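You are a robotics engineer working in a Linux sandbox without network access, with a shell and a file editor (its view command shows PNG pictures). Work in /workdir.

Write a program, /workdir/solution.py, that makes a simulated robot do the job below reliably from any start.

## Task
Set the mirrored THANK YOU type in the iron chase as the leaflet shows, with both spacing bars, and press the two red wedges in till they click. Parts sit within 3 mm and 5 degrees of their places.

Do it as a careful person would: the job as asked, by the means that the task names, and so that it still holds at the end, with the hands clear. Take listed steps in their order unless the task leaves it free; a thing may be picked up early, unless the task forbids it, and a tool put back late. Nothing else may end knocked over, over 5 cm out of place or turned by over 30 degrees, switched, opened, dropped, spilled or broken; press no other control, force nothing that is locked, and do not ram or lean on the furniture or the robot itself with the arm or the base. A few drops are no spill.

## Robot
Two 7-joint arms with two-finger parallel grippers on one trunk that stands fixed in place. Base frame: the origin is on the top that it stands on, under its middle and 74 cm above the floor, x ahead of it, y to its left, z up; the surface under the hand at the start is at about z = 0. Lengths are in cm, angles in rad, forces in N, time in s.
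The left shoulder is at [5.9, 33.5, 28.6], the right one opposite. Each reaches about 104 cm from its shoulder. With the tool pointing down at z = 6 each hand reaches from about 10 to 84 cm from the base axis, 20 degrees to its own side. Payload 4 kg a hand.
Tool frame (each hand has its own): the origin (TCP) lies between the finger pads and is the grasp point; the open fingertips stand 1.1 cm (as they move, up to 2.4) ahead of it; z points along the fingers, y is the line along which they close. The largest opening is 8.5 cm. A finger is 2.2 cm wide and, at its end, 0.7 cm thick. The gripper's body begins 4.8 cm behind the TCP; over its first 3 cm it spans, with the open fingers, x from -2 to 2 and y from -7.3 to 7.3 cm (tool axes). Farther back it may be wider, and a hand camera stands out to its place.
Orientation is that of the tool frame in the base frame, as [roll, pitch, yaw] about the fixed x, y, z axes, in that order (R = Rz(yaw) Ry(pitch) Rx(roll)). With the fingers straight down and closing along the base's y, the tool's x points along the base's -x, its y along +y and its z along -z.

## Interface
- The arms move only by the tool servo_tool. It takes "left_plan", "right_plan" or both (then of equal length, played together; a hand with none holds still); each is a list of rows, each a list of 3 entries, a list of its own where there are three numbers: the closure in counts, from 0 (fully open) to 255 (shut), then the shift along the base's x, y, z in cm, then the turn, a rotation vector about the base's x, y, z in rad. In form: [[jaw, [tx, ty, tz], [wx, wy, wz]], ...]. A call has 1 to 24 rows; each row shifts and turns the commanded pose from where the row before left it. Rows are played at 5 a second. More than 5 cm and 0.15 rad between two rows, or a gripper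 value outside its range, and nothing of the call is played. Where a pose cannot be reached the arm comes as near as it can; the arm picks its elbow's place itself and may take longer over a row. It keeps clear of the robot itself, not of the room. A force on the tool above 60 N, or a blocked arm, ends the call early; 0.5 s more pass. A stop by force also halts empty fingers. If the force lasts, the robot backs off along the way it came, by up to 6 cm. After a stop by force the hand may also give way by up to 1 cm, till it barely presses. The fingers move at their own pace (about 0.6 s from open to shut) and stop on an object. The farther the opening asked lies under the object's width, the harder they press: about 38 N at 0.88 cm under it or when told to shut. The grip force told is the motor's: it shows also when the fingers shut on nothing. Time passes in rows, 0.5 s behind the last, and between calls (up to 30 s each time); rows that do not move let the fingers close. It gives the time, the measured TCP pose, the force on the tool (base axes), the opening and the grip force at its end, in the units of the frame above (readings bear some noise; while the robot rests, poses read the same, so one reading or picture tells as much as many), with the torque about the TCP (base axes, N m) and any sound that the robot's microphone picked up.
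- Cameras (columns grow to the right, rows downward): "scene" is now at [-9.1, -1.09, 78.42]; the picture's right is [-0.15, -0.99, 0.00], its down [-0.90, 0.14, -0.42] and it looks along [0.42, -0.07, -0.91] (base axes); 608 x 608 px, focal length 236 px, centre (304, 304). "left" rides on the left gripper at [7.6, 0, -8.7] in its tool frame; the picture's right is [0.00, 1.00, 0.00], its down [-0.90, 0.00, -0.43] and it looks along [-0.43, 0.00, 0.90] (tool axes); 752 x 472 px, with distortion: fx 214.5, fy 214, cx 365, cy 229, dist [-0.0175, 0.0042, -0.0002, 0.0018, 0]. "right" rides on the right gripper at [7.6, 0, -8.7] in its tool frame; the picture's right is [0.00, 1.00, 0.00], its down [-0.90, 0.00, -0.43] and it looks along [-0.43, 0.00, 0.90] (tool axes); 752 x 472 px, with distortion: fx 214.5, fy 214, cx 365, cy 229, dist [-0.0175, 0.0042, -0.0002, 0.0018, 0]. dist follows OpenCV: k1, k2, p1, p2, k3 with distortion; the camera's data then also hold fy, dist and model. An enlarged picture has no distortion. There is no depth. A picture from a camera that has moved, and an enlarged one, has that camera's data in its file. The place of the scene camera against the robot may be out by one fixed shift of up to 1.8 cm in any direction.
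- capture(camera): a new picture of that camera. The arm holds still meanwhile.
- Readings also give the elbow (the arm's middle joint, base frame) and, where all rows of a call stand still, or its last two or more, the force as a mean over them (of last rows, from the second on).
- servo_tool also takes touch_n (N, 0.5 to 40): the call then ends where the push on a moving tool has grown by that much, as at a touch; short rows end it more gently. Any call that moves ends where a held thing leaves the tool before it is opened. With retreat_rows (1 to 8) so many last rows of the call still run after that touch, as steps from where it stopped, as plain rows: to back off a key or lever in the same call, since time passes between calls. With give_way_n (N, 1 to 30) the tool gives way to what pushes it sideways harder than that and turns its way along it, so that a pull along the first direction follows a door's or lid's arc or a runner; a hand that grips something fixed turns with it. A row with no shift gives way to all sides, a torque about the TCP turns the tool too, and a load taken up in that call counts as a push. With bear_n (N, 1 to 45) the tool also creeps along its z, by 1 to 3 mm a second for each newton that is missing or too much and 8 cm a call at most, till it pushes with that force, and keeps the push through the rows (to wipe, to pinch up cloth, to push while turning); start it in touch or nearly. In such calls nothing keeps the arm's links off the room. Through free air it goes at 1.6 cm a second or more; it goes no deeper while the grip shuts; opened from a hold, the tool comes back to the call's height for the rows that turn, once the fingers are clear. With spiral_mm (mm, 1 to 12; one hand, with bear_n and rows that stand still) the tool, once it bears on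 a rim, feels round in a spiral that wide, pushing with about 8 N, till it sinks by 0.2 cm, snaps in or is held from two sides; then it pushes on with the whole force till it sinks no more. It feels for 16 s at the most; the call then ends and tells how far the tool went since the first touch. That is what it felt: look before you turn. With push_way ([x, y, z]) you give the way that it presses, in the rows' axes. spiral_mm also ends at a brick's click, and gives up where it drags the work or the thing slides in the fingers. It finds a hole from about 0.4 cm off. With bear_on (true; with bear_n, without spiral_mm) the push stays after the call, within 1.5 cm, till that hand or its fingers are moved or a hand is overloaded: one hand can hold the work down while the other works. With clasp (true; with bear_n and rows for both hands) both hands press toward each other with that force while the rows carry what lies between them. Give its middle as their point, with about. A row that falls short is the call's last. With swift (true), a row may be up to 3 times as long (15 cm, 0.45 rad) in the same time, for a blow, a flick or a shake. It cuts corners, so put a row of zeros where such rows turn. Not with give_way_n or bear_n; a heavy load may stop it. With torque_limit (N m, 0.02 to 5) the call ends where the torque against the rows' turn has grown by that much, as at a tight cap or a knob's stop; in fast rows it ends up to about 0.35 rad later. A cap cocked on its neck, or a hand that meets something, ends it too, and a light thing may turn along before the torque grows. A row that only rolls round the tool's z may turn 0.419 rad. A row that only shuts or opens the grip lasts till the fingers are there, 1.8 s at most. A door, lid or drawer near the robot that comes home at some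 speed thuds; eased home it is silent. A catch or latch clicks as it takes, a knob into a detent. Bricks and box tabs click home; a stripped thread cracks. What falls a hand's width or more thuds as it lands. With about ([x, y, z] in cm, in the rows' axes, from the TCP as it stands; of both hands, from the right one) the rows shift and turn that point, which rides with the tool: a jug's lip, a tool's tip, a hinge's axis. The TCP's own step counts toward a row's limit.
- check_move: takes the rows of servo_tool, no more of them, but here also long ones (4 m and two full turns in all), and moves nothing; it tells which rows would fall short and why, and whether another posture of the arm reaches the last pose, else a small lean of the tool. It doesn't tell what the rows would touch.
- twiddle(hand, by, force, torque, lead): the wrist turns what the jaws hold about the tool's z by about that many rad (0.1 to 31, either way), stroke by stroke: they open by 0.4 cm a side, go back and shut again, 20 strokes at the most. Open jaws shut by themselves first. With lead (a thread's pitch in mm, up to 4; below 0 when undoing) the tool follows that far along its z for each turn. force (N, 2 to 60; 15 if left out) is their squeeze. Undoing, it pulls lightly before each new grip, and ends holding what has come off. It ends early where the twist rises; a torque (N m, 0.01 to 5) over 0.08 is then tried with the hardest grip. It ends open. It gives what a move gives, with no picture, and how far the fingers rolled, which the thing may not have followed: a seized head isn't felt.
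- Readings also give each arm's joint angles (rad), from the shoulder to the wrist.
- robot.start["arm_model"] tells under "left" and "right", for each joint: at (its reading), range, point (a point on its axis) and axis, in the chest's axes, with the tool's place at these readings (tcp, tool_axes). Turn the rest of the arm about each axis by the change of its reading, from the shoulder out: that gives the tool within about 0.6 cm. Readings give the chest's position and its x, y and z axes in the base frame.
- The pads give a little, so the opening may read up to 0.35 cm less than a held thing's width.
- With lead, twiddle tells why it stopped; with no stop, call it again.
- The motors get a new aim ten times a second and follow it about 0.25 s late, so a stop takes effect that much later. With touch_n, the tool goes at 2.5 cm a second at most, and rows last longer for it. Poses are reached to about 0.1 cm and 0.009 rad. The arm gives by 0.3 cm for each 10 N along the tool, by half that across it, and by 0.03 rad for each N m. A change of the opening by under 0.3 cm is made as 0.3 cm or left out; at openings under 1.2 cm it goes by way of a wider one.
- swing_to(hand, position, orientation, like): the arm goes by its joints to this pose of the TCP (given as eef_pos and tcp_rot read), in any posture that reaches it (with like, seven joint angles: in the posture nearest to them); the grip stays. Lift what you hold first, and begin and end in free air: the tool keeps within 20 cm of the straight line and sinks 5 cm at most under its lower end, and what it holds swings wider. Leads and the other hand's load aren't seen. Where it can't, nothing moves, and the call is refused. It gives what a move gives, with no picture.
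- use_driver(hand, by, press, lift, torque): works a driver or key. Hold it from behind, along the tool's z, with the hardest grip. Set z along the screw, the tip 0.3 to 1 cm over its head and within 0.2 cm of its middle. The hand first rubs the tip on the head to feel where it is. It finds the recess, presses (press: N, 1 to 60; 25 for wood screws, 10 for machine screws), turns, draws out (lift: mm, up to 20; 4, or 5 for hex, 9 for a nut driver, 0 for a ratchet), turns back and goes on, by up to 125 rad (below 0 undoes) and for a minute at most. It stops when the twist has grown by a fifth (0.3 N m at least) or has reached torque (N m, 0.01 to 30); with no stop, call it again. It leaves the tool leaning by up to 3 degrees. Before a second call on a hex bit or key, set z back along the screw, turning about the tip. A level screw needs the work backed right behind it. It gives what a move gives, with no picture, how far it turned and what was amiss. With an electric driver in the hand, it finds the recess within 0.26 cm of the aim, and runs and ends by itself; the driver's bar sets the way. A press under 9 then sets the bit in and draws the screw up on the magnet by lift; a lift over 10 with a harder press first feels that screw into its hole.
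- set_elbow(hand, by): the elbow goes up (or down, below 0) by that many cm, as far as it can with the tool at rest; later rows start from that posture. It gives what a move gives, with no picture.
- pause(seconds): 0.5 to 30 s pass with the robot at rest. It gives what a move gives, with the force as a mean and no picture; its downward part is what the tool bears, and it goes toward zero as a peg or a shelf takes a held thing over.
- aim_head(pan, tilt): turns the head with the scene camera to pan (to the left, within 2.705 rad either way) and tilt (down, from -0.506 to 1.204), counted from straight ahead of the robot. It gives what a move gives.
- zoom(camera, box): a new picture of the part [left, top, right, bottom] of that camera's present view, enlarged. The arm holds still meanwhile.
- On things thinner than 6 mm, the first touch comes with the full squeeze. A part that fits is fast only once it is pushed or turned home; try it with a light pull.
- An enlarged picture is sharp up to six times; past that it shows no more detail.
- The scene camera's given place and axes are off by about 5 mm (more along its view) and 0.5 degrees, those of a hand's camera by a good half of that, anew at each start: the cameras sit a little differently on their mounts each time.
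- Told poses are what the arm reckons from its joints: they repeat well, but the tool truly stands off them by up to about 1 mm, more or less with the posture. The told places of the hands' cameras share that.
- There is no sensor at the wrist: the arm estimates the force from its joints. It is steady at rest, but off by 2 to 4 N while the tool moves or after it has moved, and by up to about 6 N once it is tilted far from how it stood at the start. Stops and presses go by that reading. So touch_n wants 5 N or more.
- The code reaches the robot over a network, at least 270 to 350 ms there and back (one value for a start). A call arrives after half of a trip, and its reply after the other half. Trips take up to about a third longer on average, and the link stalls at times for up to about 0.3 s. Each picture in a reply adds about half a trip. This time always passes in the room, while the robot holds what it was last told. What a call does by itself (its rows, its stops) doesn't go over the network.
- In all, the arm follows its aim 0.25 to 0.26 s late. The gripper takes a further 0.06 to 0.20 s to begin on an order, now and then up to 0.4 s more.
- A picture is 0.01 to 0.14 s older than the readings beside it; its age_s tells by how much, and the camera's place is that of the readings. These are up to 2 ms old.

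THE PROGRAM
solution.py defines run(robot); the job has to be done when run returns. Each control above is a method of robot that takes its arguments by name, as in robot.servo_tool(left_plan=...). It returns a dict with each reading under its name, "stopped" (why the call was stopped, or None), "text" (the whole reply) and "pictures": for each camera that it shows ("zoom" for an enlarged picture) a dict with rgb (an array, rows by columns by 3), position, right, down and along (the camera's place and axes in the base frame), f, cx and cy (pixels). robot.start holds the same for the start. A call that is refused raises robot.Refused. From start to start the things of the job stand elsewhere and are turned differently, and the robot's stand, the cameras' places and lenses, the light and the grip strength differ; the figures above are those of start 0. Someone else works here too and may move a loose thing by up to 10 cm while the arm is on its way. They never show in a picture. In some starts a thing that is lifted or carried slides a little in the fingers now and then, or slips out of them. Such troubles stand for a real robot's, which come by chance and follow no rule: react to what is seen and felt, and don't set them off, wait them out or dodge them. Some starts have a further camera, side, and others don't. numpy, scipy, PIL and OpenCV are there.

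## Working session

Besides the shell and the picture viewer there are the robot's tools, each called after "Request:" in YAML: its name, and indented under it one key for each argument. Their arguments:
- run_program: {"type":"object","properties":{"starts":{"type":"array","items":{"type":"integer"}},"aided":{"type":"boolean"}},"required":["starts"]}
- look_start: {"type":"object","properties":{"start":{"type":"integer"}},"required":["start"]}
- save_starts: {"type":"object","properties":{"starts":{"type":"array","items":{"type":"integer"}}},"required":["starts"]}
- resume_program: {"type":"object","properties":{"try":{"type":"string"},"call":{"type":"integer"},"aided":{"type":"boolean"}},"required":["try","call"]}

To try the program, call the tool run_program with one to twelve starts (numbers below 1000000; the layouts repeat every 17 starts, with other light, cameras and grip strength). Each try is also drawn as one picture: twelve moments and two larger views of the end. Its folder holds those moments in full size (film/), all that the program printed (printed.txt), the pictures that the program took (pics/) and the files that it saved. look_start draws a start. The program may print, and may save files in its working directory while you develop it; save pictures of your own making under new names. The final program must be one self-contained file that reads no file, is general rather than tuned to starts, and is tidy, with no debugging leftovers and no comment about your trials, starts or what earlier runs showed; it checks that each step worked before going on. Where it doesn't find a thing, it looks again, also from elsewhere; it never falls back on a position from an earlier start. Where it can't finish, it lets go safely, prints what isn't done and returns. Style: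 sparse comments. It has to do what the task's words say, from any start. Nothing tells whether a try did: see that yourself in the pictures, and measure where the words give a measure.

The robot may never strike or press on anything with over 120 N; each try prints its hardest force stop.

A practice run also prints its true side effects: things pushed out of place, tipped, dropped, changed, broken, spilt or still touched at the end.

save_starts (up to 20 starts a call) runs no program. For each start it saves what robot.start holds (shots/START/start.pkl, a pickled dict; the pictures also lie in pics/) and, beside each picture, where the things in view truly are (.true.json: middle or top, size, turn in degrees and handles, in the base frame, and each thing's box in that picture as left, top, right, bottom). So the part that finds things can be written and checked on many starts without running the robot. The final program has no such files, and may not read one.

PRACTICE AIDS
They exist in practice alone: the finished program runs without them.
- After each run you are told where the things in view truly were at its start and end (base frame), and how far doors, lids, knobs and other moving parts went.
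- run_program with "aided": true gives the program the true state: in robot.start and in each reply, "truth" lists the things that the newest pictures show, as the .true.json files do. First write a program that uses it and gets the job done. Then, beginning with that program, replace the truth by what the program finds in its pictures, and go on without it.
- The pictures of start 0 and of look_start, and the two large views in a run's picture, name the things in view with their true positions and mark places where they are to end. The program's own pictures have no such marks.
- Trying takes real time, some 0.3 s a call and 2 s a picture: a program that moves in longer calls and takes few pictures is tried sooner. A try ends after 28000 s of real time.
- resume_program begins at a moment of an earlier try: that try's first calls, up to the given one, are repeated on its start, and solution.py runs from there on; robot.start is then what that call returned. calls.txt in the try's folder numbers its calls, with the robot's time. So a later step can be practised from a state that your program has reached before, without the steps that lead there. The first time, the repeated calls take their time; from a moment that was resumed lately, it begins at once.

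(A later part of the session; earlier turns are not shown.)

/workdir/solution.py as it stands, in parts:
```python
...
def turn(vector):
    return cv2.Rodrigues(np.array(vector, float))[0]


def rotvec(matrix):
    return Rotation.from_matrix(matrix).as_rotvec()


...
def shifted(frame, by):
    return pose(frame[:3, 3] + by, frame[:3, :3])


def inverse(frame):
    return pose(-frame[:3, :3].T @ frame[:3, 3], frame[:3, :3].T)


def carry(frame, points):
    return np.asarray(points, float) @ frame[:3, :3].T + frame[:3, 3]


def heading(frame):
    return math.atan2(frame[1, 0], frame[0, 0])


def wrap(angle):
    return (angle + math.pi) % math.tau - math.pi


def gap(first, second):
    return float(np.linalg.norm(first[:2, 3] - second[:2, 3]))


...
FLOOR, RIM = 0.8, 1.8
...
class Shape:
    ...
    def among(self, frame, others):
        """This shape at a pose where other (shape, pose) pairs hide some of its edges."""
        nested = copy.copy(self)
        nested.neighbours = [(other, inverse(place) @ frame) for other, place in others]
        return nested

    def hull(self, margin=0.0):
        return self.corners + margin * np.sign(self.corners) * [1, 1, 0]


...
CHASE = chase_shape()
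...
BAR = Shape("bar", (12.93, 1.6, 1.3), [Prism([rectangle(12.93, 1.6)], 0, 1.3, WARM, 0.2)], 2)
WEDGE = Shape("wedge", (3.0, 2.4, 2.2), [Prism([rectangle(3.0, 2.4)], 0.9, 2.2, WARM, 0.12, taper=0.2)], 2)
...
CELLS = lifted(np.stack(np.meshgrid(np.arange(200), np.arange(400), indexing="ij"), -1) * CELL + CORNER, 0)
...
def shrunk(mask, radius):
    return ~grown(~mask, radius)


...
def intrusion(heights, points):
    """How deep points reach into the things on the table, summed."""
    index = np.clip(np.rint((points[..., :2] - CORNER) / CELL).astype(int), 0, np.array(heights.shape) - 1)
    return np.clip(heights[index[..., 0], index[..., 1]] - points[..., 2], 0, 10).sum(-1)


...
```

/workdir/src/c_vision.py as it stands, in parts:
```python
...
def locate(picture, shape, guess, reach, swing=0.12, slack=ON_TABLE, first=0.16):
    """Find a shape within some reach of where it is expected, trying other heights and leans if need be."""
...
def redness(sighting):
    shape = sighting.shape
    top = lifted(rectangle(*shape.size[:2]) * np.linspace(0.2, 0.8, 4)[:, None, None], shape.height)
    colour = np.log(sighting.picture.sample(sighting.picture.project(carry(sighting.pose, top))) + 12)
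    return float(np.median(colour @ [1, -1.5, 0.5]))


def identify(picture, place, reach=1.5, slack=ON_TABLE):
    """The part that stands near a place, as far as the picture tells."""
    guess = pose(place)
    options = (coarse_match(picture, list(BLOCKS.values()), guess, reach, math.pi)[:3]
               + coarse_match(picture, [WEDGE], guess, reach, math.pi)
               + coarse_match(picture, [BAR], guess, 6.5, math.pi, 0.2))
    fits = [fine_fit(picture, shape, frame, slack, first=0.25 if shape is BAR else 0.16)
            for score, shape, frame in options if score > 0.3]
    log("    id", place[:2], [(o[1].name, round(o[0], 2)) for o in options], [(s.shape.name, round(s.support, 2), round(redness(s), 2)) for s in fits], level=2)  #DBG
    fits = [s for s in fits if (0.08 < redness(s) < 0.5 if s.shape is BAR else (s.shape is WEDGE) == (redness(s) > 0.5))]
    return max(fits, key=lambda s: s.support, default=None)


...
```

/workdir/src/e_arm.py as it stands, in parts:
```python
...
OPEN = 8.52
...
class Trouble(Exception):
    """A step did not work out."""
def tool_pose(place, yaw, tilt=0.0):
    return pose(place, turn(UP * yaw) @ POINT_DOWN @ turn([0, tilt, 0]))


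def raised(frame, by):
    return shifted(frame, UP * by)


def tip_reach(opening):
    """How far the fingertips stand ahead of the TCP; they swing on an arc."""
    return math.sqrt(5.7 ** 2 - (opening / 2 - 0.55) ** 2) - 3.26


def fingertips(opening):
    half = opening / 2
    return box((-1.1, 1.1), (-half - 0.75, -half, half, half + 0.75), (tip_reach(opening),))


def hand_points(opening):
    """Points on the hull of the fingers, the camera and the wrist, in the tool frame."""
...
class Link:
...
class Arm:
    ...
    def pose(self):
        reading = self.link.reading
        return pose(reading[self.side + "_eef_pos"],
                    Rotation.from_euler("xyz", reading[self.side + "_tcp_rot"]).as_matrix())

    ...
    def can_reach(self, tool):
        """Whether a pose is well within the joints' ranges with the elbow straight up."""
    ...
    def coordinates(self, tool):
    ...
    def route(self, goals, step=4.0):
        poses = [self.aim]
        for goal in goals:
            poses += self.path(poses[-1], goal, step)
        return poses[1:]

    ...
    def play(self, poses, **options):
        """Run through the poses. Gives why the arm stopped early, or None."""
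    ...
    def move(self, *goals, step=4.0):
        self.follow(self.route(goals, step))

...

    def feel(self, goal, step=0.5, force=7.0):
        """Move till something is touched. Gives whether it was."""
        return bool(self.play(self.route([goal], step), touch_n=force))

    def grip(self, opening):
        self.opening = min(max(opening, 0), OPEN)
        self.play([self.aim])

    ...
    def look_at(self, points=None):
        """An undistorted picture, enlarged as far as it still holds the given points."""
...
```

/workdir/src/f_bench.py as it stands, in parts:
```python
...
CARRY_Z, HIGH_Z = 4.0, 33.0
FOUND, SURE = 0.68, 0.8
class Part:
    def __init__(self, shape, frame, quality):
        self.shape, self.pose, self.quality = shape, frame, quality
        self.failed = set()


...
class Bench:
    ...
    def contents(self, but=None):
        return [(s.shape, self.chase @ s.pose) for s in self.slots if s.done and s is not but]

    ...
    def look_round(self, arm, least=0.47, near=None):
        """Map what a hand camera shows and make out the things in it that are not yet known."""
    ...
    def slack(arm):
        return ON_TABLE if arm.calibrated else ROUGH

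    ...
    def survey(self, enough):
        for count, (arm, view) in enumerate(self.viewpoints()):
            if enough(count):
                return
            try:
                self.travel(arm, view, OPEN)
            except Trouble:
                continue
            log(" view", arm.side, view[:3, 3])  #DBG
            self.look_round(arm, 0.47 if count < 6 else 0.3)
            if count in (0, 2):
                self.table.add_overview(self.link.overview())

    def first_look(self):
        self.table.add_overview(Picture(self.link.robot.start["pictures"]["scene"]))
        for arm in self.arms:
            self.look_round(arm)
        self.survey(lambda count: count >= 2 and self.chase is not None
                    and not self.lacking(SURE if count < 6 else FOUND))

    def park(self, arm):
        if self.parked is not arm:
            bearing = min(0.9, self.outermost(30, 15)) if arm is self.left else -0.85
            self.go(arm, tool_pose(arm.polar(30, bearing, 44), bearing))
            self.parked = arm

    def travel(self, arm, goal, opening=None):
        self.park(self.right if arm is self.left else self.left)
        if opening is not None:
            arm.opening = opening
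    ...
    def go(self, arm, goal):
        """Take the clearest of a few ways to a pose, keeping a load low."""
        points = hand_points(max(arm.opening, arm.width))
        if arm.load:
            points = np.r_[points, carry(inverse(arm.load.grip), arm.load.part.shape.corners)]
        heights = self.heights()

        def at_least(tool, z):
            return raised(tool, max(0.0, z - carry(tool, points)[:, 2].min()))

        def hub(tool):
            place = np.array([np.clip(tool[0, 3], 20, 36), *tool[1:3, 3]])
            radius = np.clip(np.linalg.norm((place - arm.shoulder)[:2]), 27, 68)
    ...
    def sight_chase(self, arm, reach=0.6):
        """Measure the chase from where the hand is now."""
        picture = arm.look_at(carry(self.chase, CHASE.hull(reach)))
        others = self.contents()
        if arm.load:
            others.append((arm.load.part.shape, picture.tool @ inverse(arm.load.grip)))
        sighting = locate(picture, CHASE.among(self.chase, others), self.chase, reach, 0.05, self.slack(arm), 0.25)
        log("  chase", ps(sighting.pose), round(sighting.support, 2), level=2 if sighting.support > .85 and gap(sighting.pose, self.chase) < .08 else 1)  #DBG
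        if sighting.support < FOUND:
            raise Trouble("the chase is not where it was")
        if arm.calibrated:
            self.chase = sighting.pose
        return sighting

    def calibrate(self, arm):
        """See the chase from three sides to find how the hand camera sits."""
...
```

View /workdir/t.png

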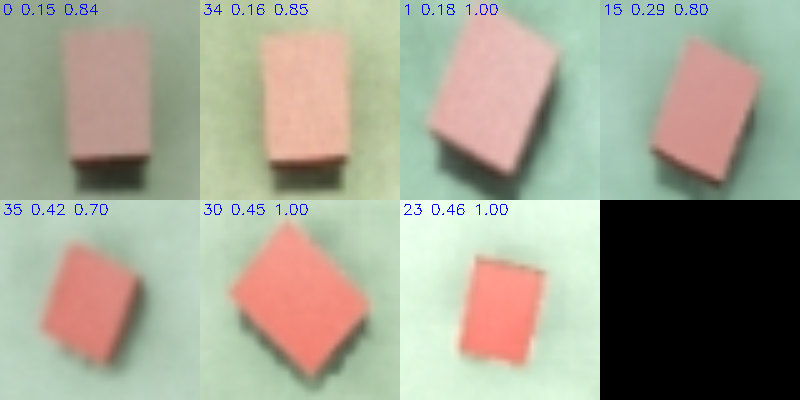

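```bash
cd /workdir; python - <<'EOF'
p='src/c_vision.py'; s=open(p).read()
s=s.replace("fits = [s for s in fits if (0.08 < redness(s) < 0.5 if s.shape is BAR else (s.shape is WEDGE) == (redness(s) > 0.5))]\n    return max(fits, key=lambda s: s.support, default=None)",
"return max(filter(has_its_colour, fits), key=lambda s: s.support, default=None)")
s=s.replace('''def identify(''','''def has_its_colour(sighting):
    low, high = {BAR: (0.08, 0.55), WEDGE: (0.12, 9)}.get(sighting.shape, (-9, 0.5))
    return low < redness(sighting) < high


def identify(''')
open(p,'w').write(s)

p='src/e_arm.py'; s=open(p).read()
s=s.replace('''    def feel(self, goal, step=0.5, force=7.0):
        """Move till something is touched. Gives whether it was."""
        return bool(self.play(self.route([goal], step), touch_n=force))
''','''    def feel(self, *goals, step=0.5, force=7.0):
        """Move till something is touched. Gives whether it was."""
        return bool(self.play(self.route(goals, step), touch_n=force))
''')
open(p,'w').write(s)

p='src/f_bench.py'; s=open(p).read()
s=s.replace("self.travel(arm, view, OPEN)\n            except","self.travel(arm, view, OPEN)\n            except")
s=s.replace('''            self.parked = arm

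    def travel(self, arm, goal, opening=None):
        self.park(self.right if arm is self.left else self.left)
''','''            self.parked = arm

    def travel(self, arm, goal, opening=None):
        self.park(self.right if arm is self.left else self.left)
''')
s=s.replace("carry(inverse(arm.load.grip), arm.load.part.shape.corners)","carry(inverse(arm.load.grip), arm.load.shape.corners)")
s=s.replace("others.append((arm.load.part.shape,","others.append((arm.load.shape,")
open(p,'w').write(s)
EOF
cat > src/g_job.py <<'EOF'


# ---------------------------------------------------------------- the job

LOOK_RISE = 4.5
TILTS = (0.0, 0.15, -0.15, 0.3, -0.3, 0.45, -0.45)
IN_CHASE = np.array([1, 1, 0.1, 0.02, 0.02, 0.2])


class Hold:
    """A way for an arm to hold a part; grip is the tool's pose in the part's frame."""

    def __init__(self, arm, shape, quarter, tilt, depth):
        self.arm, self.shape, self.tilt, self.key = arm, shape, tilt, (arm.side, quarter % 2, tilt)
        self.width = shape.size[1 - quarter % 2]
        lean = 1.1 * math.sin(tilt)
        tips = pose(yaw=quarter * math.pi / 2) @ tool_pose((lean, 0, shape.height - depth + abs(lean)), 0, tilt)
        self.grip = tips @ pose((0, 0, -tip_reach(self.width)))
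        along, across = [0.5, 0.02, 0.2, 0.003, 0.15, 0.003], [0.02, 0.5, 0.2, 0.15, 0.003, 0.003]
        self.slack = np.array(across if quarter % 2 else along)
        self.part = None

    @property
    def opening(self):
        return self.width + (1.3 if self.arm.calibrated else 1.8)

    @property
    def tips(self):
        """How high the fingertips are over the part's foot."""
        return carry(self.grip, fingertips(self.width))[:, 2].min()


def alike(shape, frame):
    return [frame @ pose(yaw=k * math.pi) for k in range(shape.symmetry)]


class Job(Bench):

    # ---- choosing how

    def hindrance(self, hold, frame, heights):
        """How awkward it is to have a part at a pose in this hold."""
        arm, tool = hold.arm, frame @ hold.grip
        if not (arm.can_reach(tool) and arm.can_reach(raised(tool, LOOK_RISE))):
            return math.inf
        swivel = max(0.0, abs(arm.coordinates(tool)[5]) - 1.6)
        bearing = arm.bearing(tool[:3, 3])
        elbow = arm.shoulder[1] + 14 * math.sin(bearing) + 16 * swivel * abs(math.cos(bearing))
        return (intrusion(heights, carry(tool, hand_points(hold.opening))) + 1.5 * swivel
                + 2 * max(0.0, elbow + 8 - self.table.wall) * (swivel > 0))

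    def setting_holds(self, slot):
        """The holds in which a part can go into its slot, with their costs."""
        shape, ground = slot.shape, self.table.heights([])
        depth = max(0.6, FLOOR + shape.height - slot.tips)
        found = []
        for arm, quarter, tilt in itertools.product(self.arms, range(0, 4, 1 if shape is WEDGE else 2), TILTS):
            hold = Hold(arm, shape, quarter, tilt, depth)
            cost = self.hindrance(hold, self.chase @ slot.pose, ground) + 5 * abs(tilt) + 40 * abs(tilt) ** 3
            if cost < math.inf:
                found.append((cost + 1.5 * (not arm.calibrated) + 0.5 * (arm is self.right), hold))
        return found

    def best_pick(self, holds, part, frame, heights):
        options = [(cost + self.hindrance(hold, place, heights) + 8 * part.failed.count(hold.key), hold, place)
                   for cost, hold in holds for place in alike(part.shape, frame)]
        return min(options, key=lambda option: option[0], default=(math.inf, None, None))

    def free_spots(self, part, near):
        """Places where a part can be put down, nearest first."""
        room = shrunk(self.heights(part) < 0.1, part.shape.radius + 2.5) & shrunk(self.table.free, part.shape.radius + 4)
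        places = CELLS[::4, ::4][room[::4, ::4]]
        found = []
        for place in places[np.argsort(np.linalg.norm(places - near * [1, 1, 0], axis=1))]:
            if len(found) < 16 and 15 < place[0] < 44 and all(np.linalg.norm(place - other) > 5 for other in found):
                found.append(place)
        return found

    def best_relay(self, holds, part, heights):
        """The best way to move a part to where it can be taken for setting: (cost, hold, from, to)."""
        shape = part.shape
        carriers = []
        for arm, quarter, tilt in itertools.product(self.arms, range(0, 4, 2 if shape is BAR else 1), TILTS + (0.6, -0.6, 0.75, -0.75)):
            hold = Hold(arm, shape, quarter, tilt, min(1.5, shape.height - 0.35))
            cost = self.hindrance(hold, part.pose, heights) + 4 * abs(tilt) + 8 * part.failed.count(hold.key)
            if cost < math.inf:
                carriers.append((cost, hold))
        carriers = sorted(carriers, key=lambda c: c[0])[:6]
        holds = sorted(holds, key=lambda c: c[0])[:8]
        best = (math.inf, None, None, None)
        for place, yaw in itertools.product(self.free_spots(part, (part.pose + self.chase)[:3, 3] / 2), np.arange(8)):
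            frame = pose(place, yaw=yaw * math.pi / 4)
            cost, hold = min(((c + self.hindrance(h, frame, heights), h) for c, h in carriers),
                             key=lambda c: c[0], default=(math.inf, None))
            cost += 0.03 * (gap(frame, part.pose) + gap(frame, self.chase))
            if cost < best[0]:
                cost += self.best_pick(holds, Part(shape, frame, 1), frame, heights)[0]
                if cost < best[0]:
                    best = (cost, hold, part.pose, frame)
        return best

    def choose(self, slot):
        """Which part to take and how: (part, hold, its pose, where to put it down on the way or None)."""
        holds = self.setting_holds(slot)
        options = []
        for part in (p for p in self.loose if p.shape is slot.shape):
            heights, doubt = self.heights(part), 30 * max(0.0, SURE + 0.05 - part.quality)
            cost, hold, frame = self.best_pick(holds, part, part.pose, heights)
            options.append((cost + doubt, part, hold, frame, None))
            if cost > min((c for c, _ in holds), default=math.inf) + 4:
                cost, hold, frame, stop = self.best_relay(holds, part, heights)
                options.append((cost + doubt + 3, part, hold, frame, stop))
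        cost, *choice = min(options, key=lambda option: option[0])
        if cost == math.inf:
            raise Trouble(f"the {slot.shape.name} is out of reach")
        log("PLAN", slot.shape.name, choice[1].key, "cost", round(cost, 1), ps(choice[2]), "via " + ps(choice[3]) if choice[3] is not None else "")  #DBG
        return choice

    # ---- taking a part

    def pick(self, part, hold, frame):
        arm, shape = hold.arm, part.shape
        self.travel(arm, raised(frame @ hold.grip, LOOK_RISE), hold.opening)
        picture = arm.look_at(carry(frame, shape.hull(1.5)))
        sighting = identify(picture, frame[:3, 3], slack=self.slack(arm))
        self.loose.remove(part)
        if sighting is None or sighting.support < FOUND:
            log("  gone", sighting and (sighting.shape.name, sighting.support))  #DBG
            raise Trouble(f"the {shape.name} is not where it was")
        seen = pose([*sighting.pose[:2, 3], 0], yaw=heading(sighting.pose))
        seen = min(alike(sighting.shape, seen), key=lambda f: abs(wrap(heading(f) - heading(frame))))
        part.shape, part.pose, part.quality = sighting.shape, seen, sighting.support
        self.loose.append(part)
        log("  close", part.shape.name, ps(seen), round(sighting.support, 2), level=2)  #DBG
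        if part.shape is not shape or gap(seen, frame) > 1.5 or abs(wrap(heading(seen) - heading(frame))) > 0.2:
            raise Trouble(f"the {shape.name} has moved")
        part.failed.append(hold.key)
        grasp = seen @ hold.grip
        arm.move(raised(grasp, 2.3))
        if arm.feel(grasp):
            raise Trouble(f"a finger met something at the {shape.name}")
        arm.grip(hold.width - 1.0)
        log("  width", arm.width, hold.width, level=2)  #DBG
        if not -0.4 < arm.width - hold.width < 0.25:
            raise Trouble(f"the grip missed the {shape.name}")
        self.loose.remove(part)
        part.failed.pop()
        arm.load, hold.part = hold, part

    def sight_load(self, arm, others=()):
        """Measure how the part sits between the fingers."""
        load = arm.load
        picture = arm.look_at(carry(arm.pose @ inverse(load.grip), load.shape.hull(0.8)))
        guess = picture.tool @ inverse(load.grip)
        sighting = locate(picture, load.shape.among(guess, others), guess, 0.8, 0.0, load.slack)
        lead = inverse(guess) @ sighting.pose  #DBG
        log("  in hand", lead[:3, 3], rotvec(lead[:3, :3]), round(sighting.support, 2), level=2 if sighting.support > .8 and np.abs(lead[:3, 3]).max() < .15 else 1)  #DBG
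        if sighting.support < 0.55 or arm.width < load.width - 0.5:
            raise Trouble(f"the {load.shape.name} is not as it was in the fingers")
        load.grip = inverse(sighting.pose) @ picture.tool
        return sighting.pose

    def let_go(self, arm, by):
        arm.grip(arm.load.width + by)
        arm.load = None
        arm.move(raised(arm.aim, LOOK_RISE), step=1.5)

    def put_down(self, arm, frame):
        load = arm.load
        self.travel(arm, raised(frame, CARRY_Z) @ load.grip)
        self.sight_load(arm)
        if arm.feel(raised(frame, 0.03) @ load.grip) and (arm.pose @ inverse(load.grip))[2, 3] > 0.45:
            raise Trouble("something stands in the way")
        self.let_go(arm, 1.3)
        load.part.pose, load.part.failed = frame, []
        self.loose.append(load.part)

    # ---- setting a part

    def tool_at(self, load, slot, x, y, z, pitch=0.0):
        """The tool's pose with the part that far off its slot and its foot at a height."""
        return self.chase @ shifted(slot.pose, (x, y, z - FLOOR)) @ pose(axes=turn([0, pitch, 0])) @ load.grip

    def way_in(self, load, slot, level):
        """Part poses as (x, y, z, pitch): in beside the slot, then against the wall and the neighbours."""
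        if slot.shape is WEDGE:
            return [(0, 0, RIM + 0.4)], [(0, 0, level)]
        if slot.shape is BAR:
            side = max((-1, 1), key=lambda s: load.arm.can_reach(self.tool_at(load, slot, 0, -BAR_GAP, RIM, 0.07 * s)))
            return ([(-0.35 * side, -BAR_GAP, RIM + 0.8, 0.07 * side), (-0.35 * side, -BAR_GAP, RIM, 0.07 * side)],
                    [(0.17 * side, -BAR_GAP, RIM, 0.07 * side)], [(0.15 * side, -BAR_GAP, level)], [(0, -BAR_GAP, level)])
        if slot.last:
            return ([(0.4, -0.3, RIM + 0.35)], [(-0.13, -0.3, RIM + 0.35)], [(-0.13, -0.3, level)],
                    [(-0.05, 0.13, level)])
        return [(0.4, -0.3, level)], [(-0.15, -0.3, level), (-0.15, 0.13, level)]

    def set_part(self, arm, slot):
        load = arm.load
        first = self.way_in(load, slot, FLOOR)[0][0]
        self.travel(arm, self.tool_at(load, slot, *first[:2], CARRY_Z))
        self.sight_load(arm)
        self.sight_chase(arm)
        level = max(FLOOR + 0.12, slot.tips - load.tips)
        if level > RIM - 0.35:
            raise Trouble(f"the {slot.shape.name} sits too deep in the fingers")
        arm.move(self.tool_at(load, slot, *first[:2], CARRY_Z - 0.5))
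        for leg in self.way_in(load, slot, level):
            touched = arm.feel(*(self.tool_at(load, slot, *place) for place in leg), step=0.4)
            off = inverse(self.chase @ slot.pose) @ arm.pose @ inverse(load.grip)
            log("  leg", np.array(leg[-1]), "at", off[:3, 3] + [0, 0, FLOOR], arm.link.reading[arm.side + "_force"], level=1 if touched else 2)  #DBG
            if touched and off[2, 3] + FLOOR > leg[-1][2] + 0.25:
                raise Trouble(f"the {slot.shape.name} caught on something")
        off = inverse(self.chase @ slot.pose) @ self.sight_load(arm, [(CHASE, self.chase)] + self.contents())
        feet = carry(off, slot.shape.corners[::2])[:, 2] + FLOOR
        log("  seat", ps(off), feet, level=2)  #DBG
        if feet.max() > RIM - 0.15:
            raise Trouble(f"the {slot.shape.name} did not go in")
        self.let_go(arm, 0.6 if slot.shape is BAR else 0.9)

    def shut_fingers(self, arm, slot, x, y, z, tool):
        """A pose of the shut hand, turned like a given one, with its lowest tip at a place near the slot."""
        tips = carry(pose(axes=tool[:3, :3]), fingertips(0))
        return pose(carry(self.chase, (slot.pose[0, 3] + x, slot.pose[1, 3] + y, z))
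                    - [*tips.mean(0)[:2], tips[:, 2].min()], tool[:3, :3])

    def push_bar(self, arm, slot, tool):
        behind = -(BAR.size[1] / 2 + 0.75)
        arm.opening = 0
        arm.move(self.shut_fingers(arm, slot, 0, behind - BAR_GAP - 0.5, 3.6, tool))
        arm.grip(0)
        low = self.shut_fingers(arm, slot, 0, behind - BAR_GAP - 0.5, RIM - 0.45, tool)
        rise = arm.pose[2, 3] + 0.1 - low[2, 3] if arm.feel(low, step=0.3, force=5) else 0.0
        log("  pusher at", RIM - 0.45 + rise, arm.link.reading[arm.side + "_force"], level=2)  #DBG
        if rise > 0.75:
            raise Trouble("the fingers did not get behind the bar")
        arm.move(raised(low, rise))
        arm.feel(self.shut_fingers(arm, slot, 0, behind + 0.15, RIM - 0.45 + rise, tool), step=0.3, force=6)
        log("  pushed", carry(inverse(self.chase @ slot.pose), arm.pose[:3, 3]), arm.link.reading[arm.side + "_force"], level=2)  #DBG
        arm.move(self.shut_fingers(arm, slot, 0, behind - 0.3, RIM + rise, tool), raised(tool, 0.0), step=1.5)

    def press_wedge(self, arm, slot, tool):
        top = FLOOR + WEDGE.height
        arm.opening = 0
        arm.move(self.shut_fingers(arm, slot, 0, 0, top + 1.5, tool))
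        arm.grip(0)
        arm.feel(self.shut_fingers(arm, slot, 0, 0, top - 1.5, tool), step=0.2, force=35)
        log("  pressed", arm.link.reading["text"])  #DBG
        arm.move(tool, step=1.5)

    def sight_slot(self, arm, slot):
        """The pose of what stands in a slot, against the slot, and how well it is seen."""
        frame = self.chase @ slot.pose
        picture = arm.look_at(carry(frame, slot.shape.hull(1.5)))
        shape = slot.shape.among(frame, [(CHASE, self.chase)] + self.contents(slot))
        sighting = locate(picture, shape, frame, 0.7, 0.15, IN_CHASE)
        log("  SET", slot.shape.name, ps(inverse(frame) @ sighting.pose), round(sighting.support, 2))  #DBG
        return inverse(frame) @ sighting.pose, sighting.support

    def fill(self, slot):
        if not any(p.shape is slot.shape for p in self.loose):
            self.search(slot.shape)
        part, hold, frame, stop = self.choose(slot)
        arm = hold.arm
        if stop is None and not arm.calibrated:
            self.calibrate(arm)
        self.pick(part, hold, frame)
        if stop is not None:
            return self.put_down(arm, stop)
        self.set_part(arm, slot)
        if slot.shape is BAR:
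            self.push_bar(arm, slot, arm.aim)
        if slot.shape is WEDGE:
            self.press_wedge(arm, slot, arm.aim)
        self.sight_slot(arm, slot)
        slot.done = True

    def search(self, shape):
        self.survey(lambda count: any(p.shape is shape for p in self.loose))
        if not any(p.shape is shape for p in self.loose):
            raise Trouble(f"the {shape.name} was not found")

    def recover(self):
        for arm in self.arms:
            if arm is self.parked:
                continue
            if arm.load and arm.width < arm.load.width - 0.5:
                arm.load = None
            if arm.load:
                raise SystemExit
            arm.opening = max(arm.opening, min(arm.width + 1.0, OPEN))
            arm.grip(arm.opening)
            arm.opening = OPEN if arm.aim[2, 3] > 7 else arm.opening
            arm.move(raised(arm.aim, max(0.5, 18 - arm.aim[2, 3])))
            self.look_round(arm, 0.3, arm.aim[:3, 3] * [1, 1, 0])


BAR_GAP = 1.25


def run(robot):
    job = Job(robot)
    job.first_look()
    for slot in job.slots:
        for attempt in range(6):
            if not slot.done:
                try:
                    job.fill(slot)
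                except Trouble as trouble:
                    log("TROUBLE", trouble)
                    try:
                        job.recover()
                    except SystemExit:
                        return
        if not slot.done:
            return
    job.park(job.left)
    job.park(job.right)
EOF
sed -i 's/self.failed = set()/self.failed = []/' src/f_bench.py
cat > dev/dbg.py <<'EOF'


LEVEL = 2
CLOCK = [None]
np.set_printoptions(precision=2, suppress=True, linewidth=220)
_LOG = []
def log(*a, level=1):
    line = " ".join([("%6.1f" % CLOCK[0].reading["time"] if CLOCK[0] else "") + (" " if level == 1 else "~")] + [str(x) for x in a])
    if level <= LEVEL:
        if CLOCK[0] is None:
            print(line)
        else:
            with open("log.txt", "a") as f:
                f.write("%4d" % CLOCK[0].count + line + "\n")
            if str(a[0]).startswith(("TROUBLE", "END")): print(line[:150])
def ps(T): return f"[{T[0,3]:.2f} {T[1,3]:.2f} {T[2,3]:.2f} yaw {math.degrees(heading(T)):.1f} tilt {math.degrees(math.acos(min(1,T[2,2]))):.1f}]"
_init, _call, _zoom, _over = Link.__init__, Link.call, Link.zoom, Link.overview
def _new(self, robot):
    _init(self, robot); CLOCK[0] = self; self.count = 0
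def _c(self, control, **k):
    self.count += 1
    r = _call(self, control, **k)
    t = self.reading["text"]
    for l in t.splitlines():
        if "sound" in l.lower() or "click" in l.lower() or "thud" in l.lower(): log("  HEARD", l[:200])
    return r
def _z(self, *a):
    self.count += 1
    return _zoom(self, *a)
def _o(self):
    self.count += 1
    return _over(self)
Link.__init__, Link.call, Link.zoom, Link.overview = _new, _c, _z, _o
_clear = Arm.clear_of_robot
def _cl(self, poses):
    self.link.count += 1
    return _clear(self, poses)
Arm.clear_of_robot = _cl
def save_map(b, name="map.png"):
    cv2.imwrite(name, cv2.resize(cv2.applyColorMap(np.uint8(np.clip(b.heights() * 8, 0, 255)), cv2.COLORMAP_JET)[::-1, ::-1], None, fx=2, fy=2))
EOF
cat src/*.py dev/dbg.py > solution.py; python -c "import solution"; head -20 runs/009_start0/calls.txt
```

```text
1 0.2 s zoom
2 0.8 s zoom
3 1.3 s zoom
4 2.2 s zoom
5 4.2 s zoom
6 7.4 s zoom
7 9.5 s zoom
8 10.8 s zoom
9 12.1 s zoom
10 13.1 s zoom
11 14.0 s zoom
12 14.5 s zoom
13 17.3 s zoom
14 20.4 s zoom
15 22.0 s zoom
16 23.7 s zoom
17 24.6 s zoom
18 25.7 s zoom
19 26.6 s check_move
20 31.1 s servo_tool
```

Request:
run_program:
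  starts: [0]

```text
start 0: the program ran to its end; ended at 560 s after 342 calls; force stops 0; side effects: type wedge is still touched; picture: runs/010_start0/film.png
truly, at the start (base frame, cm): iron chase middle [33.9, -4.0, 0.9], turned 180.0 degrees; letter t block middle [13.8, -3.9, 1.2], turned 67.0 degrees; letter h block middle [23.3, 11.8, 1.2], turned -14.0 degrees; letter a block middle [16.3, -20.6, 1.2], turned -99.0 degrees; letter n block middle [33.0, 16.2, 1.2], turned -32.0 degrees; letter k block middle [21.4, 24.6, 1.2], turned -148.0 degrees; star block middle [27.2, 20.4, 1.2], turned -167.0 degrees; letter y block middle [21.0, -15.4, 1.2], turned -172.0 degrees; letter o block middle [17.9, 30.4, 1.2], turned 47.0 degrees; letter u block middle [45.8, -30.0, 1.2], turned -119.0 degrees; heart block middle [38.2, -21.0, 1.2], turned -176.0 degrees; spacing bar middle [41.1, 16.7, 0.7], turned -88.0 degrees; spacing bar middle [47.2, 17.4, 0.7], turned -100.0 degrees; red wedge middle [29.7, -29.1, 1.1], turned 3.0 degrees; red wedge middle [46.8, -2.6, 1.1], turned -40.0 degrees; stamp handle middle [48.0, -39.0, 3.8], turned 90.0 degrees
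truly, at the end (base frame, cm): iron chase middle [33.9, -4.0, 0.9], turned 180.0 degrees; letter t block middle [28.6, -8.6, 2.0], turned 180.0 degrees; letter h block middle [31.1, -8.6, 2.0], turned 0.0 degrees; letter a block middle [33.8, -8.6, 2.0], turned 180.0 degrees; letter n block middle [36.6, -8.6, 2.0], turned 180.0 degrees; letter k block middle [39.2, -8.6, 2.0], turned 180.0 degrees; star block middle [28.8, -3.6, 2.0], turned 180.0 degrees; letter y block middle [31.4, -3.6, 2.0], turned 180.0 degrees; letter o block middle [34.1, -3.6, 2.0], turned 0.0 degrees; letter u block middle [36.6, -3.6, 2.0], turned 180.0 degrees; heart block middle [39.1, -3.6, 2.0], turned 180.0 degrees; spacing bar middle [33.9, -6.1, 1.5], turned 0.0 degrees; spacing bar middle [33.9, -1.1, 1.5], turned 0.0 degrees; red wedge middle [37.4, 1.0, 1.9], turned 0.0 degrees; red wedge middle [30.2, 1.1, 2.9], turned -180.0 degrees; leaflet middle [62.6, 9.0, 13.3], turned -88.0 degrees
 559.5  TROUBLE the wedge caught on something
```

```bash
cd /workdir; grep -v -E "~ +(id|miss|go|chase\?)" runs/010_start0/log.txt | cut -c1-220 | tail -n +18
```

```text
  36  53.3    found A [16.10 -20.54 0.00 yaw -99.3 tilt 0.0] 0.95
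  41  53.3  PLAN K ('right', 0, 0.0) cost 2.0 [21.45 24.48 0.00 yaw -148.1 tilt 0.0] 
  46  68.9    chase [33.82 -3.80 0.35 yaw -180.0 tilt 0.3] 0.95
  49  75.5    chase [33.87 -4.04 0.32 yaw -180.0 tilt 0.1] 0.86
  52  82.0    chase [34.01 -3.83 0.33 yaw -180.0 tilt 0.1] 0.86
  52  82.0   mount right [ -96.91 -219.46  258.93    1.22    1.27    0.76] [33.90 -3.91 0.00 yaw -180.0 tilt 0.0] [('[33.89 -3.91 0.00 yaw -180.0 tilt 0.0]', 0.96), ('[33.90 -3.91 0.00 yaw -180.0 tilt 0.0]', 0.86), ('[33
  56  90.5~   close K [21.38 24.65 0.00 yaw -147.9 tilt 0.0] 0.94
  59  96.0~   width 3.4 3.4
  62 100.5~   in hand [ 0.03  0.13 -0.1 ] [-0.01  0.01 -0.  ] 0.92
  63 100.5~   chase [33.92 -3.92 0.00 yaw -180.0 tilt 0.0] 0.87
  65 105.3~   leg [ 0.4  -0.3   0.92] at [ 0.34 -0.31  0.88] [2.5, -0.3, 1.7]
  66 107.7~   leg [-0.15  0.13  0.92] at [0.02 0.05 0.92] [-1.5, 0.9, 2.6]
  67 107.7~   in hand [ 0.06  0.01 -0.06] [-0. -0.  0.] 0.89
  67 107.7~   seat [0.10 -0.18 0.01 yaw 0.1 tilt 0.8] [0.81 0.78 0.84 0.81]
  70 111.4    SET K [0.07 -0.13 0.03 yaw 0.0 tilt 0.1] 0.97
  70 111.4  PLAN N ('right', 0, 0.0) cost 0.5 [33.03 16.18 0.00 yaw -31.4 tilt 0.0] 
  74 119.1~   close N [33.01 16.36 0.00 yaw -31.2 tilt 0.0] 0.96
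  77 124.4~   width 3.44 3.4
  81 131.5~   in hand [-0.03  0.11  0.03] [-0.01  0.01  0.01] 0.92
  82 131.5~   chase [33.93 -3.92 0.00 yaw -179.9 tilt 0.0] 0.92
  84 136.2~   leg [ 0.4  -0.3   0.92] at [ 0.38 -0.26  0.92] [2.1, -1.4, 2.8]
  85 138.6~   leg [-0.15  0.13  0.92] at [ 0.04 -0.04  0.91] [-0.5, 0.0, 3.1]
  86 138.6~   in hand [ 0.06  0.01 -0.06] [ 0.   -0.01  0.  ] 0.87
  86 138.6~   seat [0.12 -0.24 0.02 yaw 0.3 tilt 0.7] [0.81 0.79 0.84 0.82]
  89 142.4    SET N [0.07 -0.21 -0.00 yaw 0.5 tilt 0.1] 0.93
  89 142.4  PLAN A ('left', 0, 0.0) cost 2.3 [16.10 -20.54 0.00 yaw -99.3 tilt 0.0] 
  95 156.0    chase [33.95 -4.12 -0.08 yaw -180.0 tilt 0.1] 0.89
  98 162.6    chase [33.80 -3.89 -0.09 yaw -179.9 tilt 0.2] 0.85
 101 169.3    chase [33.77 -4.15 -0.10 yaw -180.0 tilt 0.2] 0.84
 101 169.3   mount left [  76.62  -63.69 -129.82    0.58   -0.88   -0.67] [33.83 -4.04 -0.00 yaw -180.0 tilt 0.0] [('[33.83 -4.04 -0.00 yaw -180.0 tilt 0.0]', 0.89), ('[33.82 -4.03 -0.00 yaw -180.0 tilt 0.0]', 0.84), ('[
 105 178.7~   close A [16.19 -20.55 0.00 yaw -99.4 tilt 0.0] 0.92
 108 184.3~   width 3.4 3.4
 111 188.7~   in hand [0.03 0.03 0.11] [-0. -0. -0.] 0.88
 112 188.7    chase [33.82 -4.04 -0.00 yaw 180.0 tilt 0.0] 0.81
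 114 193.6~   leg [ 0.4  -0.3   0.92] at [ 0.36 -0.34  0.93] [-1.1, -0.1, 3.0]
 115 196.0~   leg [-0.15  0.13  0.92] at [-0.05 -0.04  0.9 ] [-3.0, 1.2, 2.0]
 116 196.0    in hand [-0.01  0.01 -0.03] [-0. -0. -0.] 0.68
 116 196.0~   seat [-0.04 0.00 0.04 yaw 0.1 tilt 0.4] [0.83 0.83 0.85 0.85]
 119 200.0    SET A [-0.02 0.01 0.06 yaw 0.1 tilt 0.2] 0.97
 119 200.0  PLAN H ('left', 0, 0.0) cost 0.0 [23.39 11.78 0.00 yaw 166.6 tilt 0.0] 
 123 208.1~   close H [23.21 11.80 0.00 yaw 166.5 tilt 0.0] 0.96
 126 213.8~   width 3.4 3.4
 129 217.6~   in hand [-0.12 -0.04  0.06] [0. 0. 0.] 0.94
 130 217.6~   chase [33.86 -4.00 -0.00 yaw 180.0 tilt 0.0] 0.87
 132 222.4~   leg [ 0.4  -0.3   0.92] at [ 0.4  -0.28  0.94] [-0.7, -0.1, 2.4]
 133 224.8~   leg [-0.15  0.13  0.92] at [-0.1  -0.05  0.91] [-3.7, 3.1, 3.5]
 134 224.8~   in hand [ 0.13 -0.   -0.11] [-0.   -0.02 -0.  ] 0.94
 134 224.8~   seat [0.11 0.06 -0.03 yaw 0.1 tilt 1.3] [0.75 0.73 0.8  0.79]
 137 228.6    SET H [0.04 0.05 0.10 yaw 0.2 tilt 0.1] 0.99
 137 228.6  PLAN T ('left', 0, 0.0) cost 0.0 [13.42 -4.15 0.00 yaw 67.6 tilt 0.0] 
 140 234.4~   close T [13.72 -3.93 0.00 yaw 67.5 tilt 0.0] 0.98
 143 239.7~   width 3.4 3.4
 146 244.9~   in hand [-0.06 -0.04  0.06] [ 0.    0.01 -0.  ] 0.95
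 147 244.9~   chase [33.82 -4.03 -0.00 yaw 180.0 tilt 0.0] 0.87
 149 248.9~   leg [ 0.4  -0.3   2.15] at [ 0.42 -0.28  2.17] [0.2, -1.6, 2.6]
 150 250.6~   leg [-0.13 -0.3   2.15] at [-0.12 -0.29  2.18] [-2.4, 0.1, 1.9]
 151 252.6~   leg [-0.13 -0.3   0.92] at [-0.13 -0.31  0.87] [-0.2, -0.7, 3.5]
 152 254.2~   leg [-0.05  0.13  0.92] at [-0.09 -0.07  0.93] [-0.4, 3.3, 4.3]
 153 254.2    in hand [ 0.19  0.   -0.18] [-0.   -0.03  0.  ] 0.96
 153 254.2~   seat [0.18 0.01 -0.06 yaw 0.2 tilt 1.5] [0.73 0.7  0.78 0.76]
 156 258.0    SET T [0.05 -0.02 0.04 yaw 0.1 tilt 0.2] 0.94
 156 258.0  PLAN bar ('left', 0, 0.0) cost 0.0 [41.33 16.48 0.00 yaw 91.6 tilt 0.0] 
 159 263.4~   close bar [41.05 16.60 0.00 yaw 91.7 tilt 0.0] 1.0
 162 269.0~   width 1.6 1.6
 165 274.3~   in hand [ 0.01 -0.04  0.04] [ 0. -0.  0.] 0.99
 166 274.3~   chase [33.85 -4.03 -0.00 yaw -180.0 tilt 0.0] 0.87
 168 279.2~   leg [ 0.35 -1.25  1.8  -0.07] at [ 0.32 -1.25  1.78] [-1.0, 0.4, 3.6]
 169 280.9~   leg [-0.17 -1.25  1.8  -0.07] at [-0.14 -1.21  1.8 ] [-2.2, 2.0, 1.9]
 170 282.5~   leg [-0.15 -1.25  1.28] at [-0.16 -1.29  1.3 ] [-0.5, 1.3, 4.1]
 171 283.6~   leg [ 0.   -1.25  1.28] at [-0.12 -1.29  1.31] [1.0, 2.5, 4.1]
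 172 283.6~   in hand [ 0.   -0.    0.01] [ 0. -0. -0.] 0.99
 172 283.6~   seat [-0.00 -1.22 0.51 yaw -0.1 tilt 0.1] [1.3  1.3  1.31 1.31]
 177 292.8     stop: stopped in row 10 (left hand): the force on the tool changed by as much as was asked; the commanded pose now l [-0.8, 0.6, 4.0]
 177 292.8~   pusher at 1.6629849420423017 [-0.8, 0.6, 4.0]
 179 296.5~   pushed [-0.02 -1.41  3.24] [-1.0, 1.8, 1.1]
 181 298.5    SET bar [0.07 0.01 0.00 yaw -0.1 tilt 0.0] 0.94
 181 298.5  PLAN heart ('left', 0, 0.0) cost 0.0 [38.30 -20.74 0.00 yaw -176.1 tilt 0.0] 
 183 302.0     miss [ 0.12 -0.76  1.34] [ 1.15  0.96  0.29  1.06 -0.27  1.15 -0.94]
 184 302.0~   close heart [38.11 -20.99 0.00 yaw -176.1 tilt 0.0] 0.95
 187 307.8~   width 3.4 3.4
 190 311.4~   in hand [-0.14 -0.03  0.13] [0.   0.01 0.  ] 0.91
 191 311.4~   chase [33.86 -4.04 -0.00 yaw -180.0 tilt 0.0] 0.86
 193 316.1~   leg [ 0.4  -0.3   0.94] at [ 0.37 -0.29  0.91] [-1.4, -0.8, 4.0]
 194 318.5~   leg [-0.15  0.13  0.94] at [-0.09 -0.02  0.91] [-4.7, 2.4, 3.9]
 195 318.5~   in hand [ 0.14 -0.01 -0.14] [-0.   -0.02  0.  ] 0.89
 195 318.5~   seat [0.16 0.03 -0.05 yaw 0.1 tilt 1.4] [0.73 0.71 0.79 0.77]
 198 322.3    SET heart [0.03 0.02 0.05 yaw -0.1 tilt 0.2] 0.92
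 198 322.3  PLAN U ('right', 0, 0.0) cost 0.5 [45.95 -30.13 0.00 yaw -119.2 tilt 0.0] 
 204 334.2~   close U [45.80 -29.97 0.00 yaw -119.2 tilt 0.0] 0.96
 207 339.8~   width 3.4 3.4
 210 343.6~   in hand [ 0.04  0.12 -0.02] [-0.01  0.    0.  ] 0.94
 211 343.6    chase [33.93 -3.94 -0.00 yaw -179.9 tilt 0.0] 0.8
 213 348.4~   leg [ 0.4  -0.3   0.92] at [ 0.38 -0.25  0.88] [0.9, -1.0, 0.5]
 214 350.8~   leg [-0.15  0.13  0.92] at [0.02 0.05 0.94] [-1.4, 0.7, 0.5]
 215 350.8~   in hand [ 0.13 -0.   -0.13] [-0.   -0.02  0.  ] 0.95
 215 350.8~   seat [0.18 -0.18 -0.01 yaw 0.1 tilt 1.2] [0.77 0.76 0.82 0.81]
 218 354.6    SET U [-0.16 -0.14 0.30 yaw -0.2 tilt 1.5] 0.76
 218 354.6  PLAN O ('right', 0, 0.0) cost 0.5 [17.57 30.43 0.00 yaw -132.8 tilt 0.0] 
 221 359.2~   close O [17.90 30.54 0.00 yaw -132.9 tilt 0.0] 0.97
 224 364.8~   width 3.4 3.4
 227 368.8~   in hand [ 0.05  0.12 -0.12] [-0.01  0.01  0.  ] 0.86
 228 368.8~   chase [33.92 -3.93 -0.00 yaw 180.0 tilt 0.0] 0.94
 230 373.5~   leg [ 0.4  -0.3   0.92] at [ 0.38 -0.27  0.92] [1.2, 0.6, 1.4]
 231 376.0~   leg [-0.15  0.13  0.92] at [-0.04  0.04  0.88] [-2.0, 1.9, 2.1]
 232 376.0~   in hand [ 0.09  0.01 -0.08] [-0.   -0.01  0.  ] 0.87
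 232 376.0~   seat [0.08 -0.20 -0.04 yaw 0.2 tilt 0.9] [0.75 0.74 0.79 0.78]
 235 379.8    SET O [0.08 -0.20 -0.07 yaw -0.1 tilt 0.5] 0.9
 235 379.8  PLAN Y ('left', 0, 0.0) cost 0.0 [21.16 -15.32 0.00 yaw -171.9 tilt 0.0] 
 240 390.5~   close Y [20.96 -15.39 0.00 yaw -171.7 tilt 0.0] 0.99
 243 395.8~   width 3.4 3.4
 246 399.2~   in hand [-0.14 -0.04  0.13] [ 0.  0. -0.] 0.96
 247 399.2    chase [33.83 -4.04 -0.00 yaw 180.0 tilt 0.0] 0.91
 249 403.9~   leg [ 0.4  -0.3   0.94] at [ 0.42 -0.29  0.92] [-0.4, -0.6, 2.7]
 250 406.4~   leg [-0.15  0.13  0.94] at [-0.1  -0.04  0.94] [-1.4, 5.1, 4.4]
 251 406.4~   in hand [ 0.13 -0.   -0.14] [-0.   -0.01  0.  ] 0.94
 251 406.4~   seat [0.09 0.02 -0.04 yaw -0.1 tilt 0.9] [0.75 0.72 0.79 0.77]
 254 410.1    SET Y [-0.05 -0.03 0.05 yaw -0.0 tilt 0.4] 0.85
 254 410.1  PLAN star ('right', 0, 0.0) cost 0.5 [27.27 20.36 0.00 yaw -167.3 tilt 0.0] 
 260 422.2~   close star [27.17 20.53 0.00 yaw -167.3 tilt 0.0] 0.98
 263 427.7~   width 3.44 3.4
 266 431.5~   in hand [0.01 0.12 0.09] [-0.01  0.01  0.01] 0.96
 267 431.5    chase [33.92 -3.91 -0.00 yaw -180.0 tilt 0.0] 0.9
 269 435.7~   leg [ 0.4  -0.3   2.15] at [ 0.39 -0.26  2.14] [1.4, -0.8, 0.8]
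 270 437.4~   leg [-0.13 -0.3   2.15] at [-0.08 -0.29  2.17] [-0.1, 0.0, 1.2]
 271 439.4~   leg [-0.13 -0.3   0.93] at [-0.11 -0.33  0.95] [-1.5, 1.2, 2.1]
 272 441.0~   leg [-0.05  0.13  0.93] at [-0.06  0.1   0.9 ] [0.6, 0.9, 0.7]
 273 441.0~   in hand [ 0.05  0.   -0.04] [-0.   -0.01  0.  ] 0.89
 273 441.0~   seat [0.00 -0.13 0.04 yaw -0.0 tilt 0.6] [0.84 0.82 0.86 0.84]
 276 444.8    SET star [-0.04 -0.14 0.07 yaw 0.1 tilt 0.1] 0.85
 276 444.8  PLAN bar ('left', 0, -0.3) cost 13.6 [47.21 17.55 0.00 yaw 80.5 tilt 0.0] 
 281 456.0~   close bar [47.13 17.40 0.00 yaw 80.6 tilt 0.0] 1.0
 284 461.2~   width 1.6 1.6
 285 461.2     go left [33.96  0.25  7.35] cost 16.7 top 12.4
 288 468.5~   in hand [-0.02 -0.04 -0.01] [ 0. -0.  0.] 0.93
 289 468.5    chase [34.09 -4.02 -0.00 yaw -180.0 tilt 0.0] 0.79
 291 473.5~   leg [ 0.35 -1.25  1.8  -0.07] at [ 0.33 -1.28  1.83] [-0.2, -0.5, 2.8]
 292 475.1~   leg [-0.17 -1.25  1.8  -0.07] at [ 0.08 -1.25  1.88] [-5.6, -0.7, 3.1]
 293 476.7~   leg [-0.15 -1.25  1.23] at [ 0.06 -1.25  1.43] [-2.9, 0.9, 5.3]
 294 477.7~   leg [ 0.   -1.25  1.23] at [ 0.06 -1.24  1.43] [-1.9, 0.9, 7.4]
 295 477.7~   in hand [-0.02  0.    0.04] [-0. -0. -0.] 0.88
 295 477.7~   seat [0.16 -1.14 0.68 yaw -0.2 tilt 0.4] [1.44 1.43 1.53 1.52]
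 300 487.5     stop: stopped in row 10 (left hand): the force on the tool changed by as much as was asked; the commanded pose now l [-0.2, 0.1, 4.0]
 300 487.5~   pusher at 1.8695981455824908 [-0.2, 0.1, 4.0]
 302 491.2~   pushed [-0.75 -1.42  3.7 ] [0.6, 1.4, 2.2]
 304 493.2    SET bar [0.02 -0.00 0.01 yaw -0.4 tilt 0.2] 0.71
 304 493.2  PLAN wedge ('left', 1, 0.0) cost 0.0 [29.88 -28.54 0.00 yaw -177.8 tilt 0.0] 
 307 498.6~   close wedge [29.65 -29.17 0.00 yaw -177.3 tilt 0.0] 0.99
 310 504.3~   width 3.0 3.0
 313 508.0~   in hand [-0.    0.04  0.03] [-0. -0. -0.] 1.0
 314 508.0    chase [33.84 -4.04 -0.00 yaw 179.9 tilt 0.0] 0.91
 316 512.1~   leg [0.  0.  2.2] at [0.04 0.03 2.25] [1.1, -0.8, 3.3]
 317 514.2~   leg [0.   0.   0.92] at [-0.02  0.01  0.99] [2.1, -0.2, 4.8]
 318 514.2~   in hand [-0.   -0.01  0.  ] [-0. -0. -0.] 0.89
 318 514.2~   seat [0.03 -0.01 0.16 yaw -0.2 tilt 0.4] [0.96 0.95 0.96 0.95]
 323 525.1     stop: stopped in row 17 (left hand): the force on the tool changed by as much as was asked; the commanded pose now l [-1.5, 0.7, 3.1]
 323 525.1    pressed time: 525.1
left_eef_pos: [37.39, 0.92, 5.4]
left_tcp_rot: [-3.138, 0.0, -1.571]
left_force: [-1.5, 0.7, 3.1]
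left_moment: [0.01, -0.25, -0.04]
left_grip_width: 0.0
left_finger_force: 30.6
left_joint angles: [0.771, 0.67, -0.033, 1.834, 0.038, 0.635, 0.74]
left_elbow: [25.09, 15.2, 61.61]
right_eef_pos: [25.83, -55.55, 43.97]
right_tcp_rot: [-3.14, 0.0, -0.845]
right_force: [0.1, -1.2, 0.7]
right_moment: [0.45, 0.09, -0.08]
right_grip_width: 4.28
right_finger_force: 0.0
right_joint angles: [-0.909, -0.024, -0.051, 1.459, -0.003, 1.707, 0.012]
right_elbow: [4.9, -32.5, 70.6]
left joints allow a turn about the tool's z of: [3.316, -4.887]
chest position: [0.0, -0.02, 28.58]
chest axes: [[1.0, 0.0, 0.0], [0.0, 1.0, 0.0], [0.0, 0.0, 1.0]]
head pan, tilt: [-0.155, 1.134]
heard: snap
stopped in row 17 (left hand): the force on the tool changed by as much as was asked; the commanded pose now lies on the row's line, as far along as the tool got
 325 526.9    SET wedge [-0.02 -0.03 0.07 yaw 0.2 tilt 0.2] 1.0
 325 526.9  PLAN wedge ('right', 0, 0.0) cost 0.8 [46.70 -2.41 0.00 yaw -39.9 tilt 0.0] 
 331 540.7~   close wedge [46.78 -2.48 0.00 yaw -39.7 tilt 0.0] 0.81
 334 546.2~   width 2.4 2.4
 338 553.6    in hand [-0.13 -0.    0.27] [ 0.    0.03 -0.  ] 0.81
 339 553.6    chase [33.93 -3.90 -0.00 yaw 179.9 tilt 0.0] 0.94
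 341 557.9~   leg [0.  0.  2.2] at [-0.03  0.02  2.2 ] [-0.8, 0.1, 1.5]
 342 559.5     stop: stopped in row 4 (right hand): the force on the tool changed by as much as was asked; the commanded pose now l [-1.1, -0.2, 2.4]
 342 559.5    leg [0.  0.  1.1] at [-0.02 -0.01  2.01] [-1.1, -0.2, 2.4]
 342 559.5  TROUBLE the wedge caught on something
```

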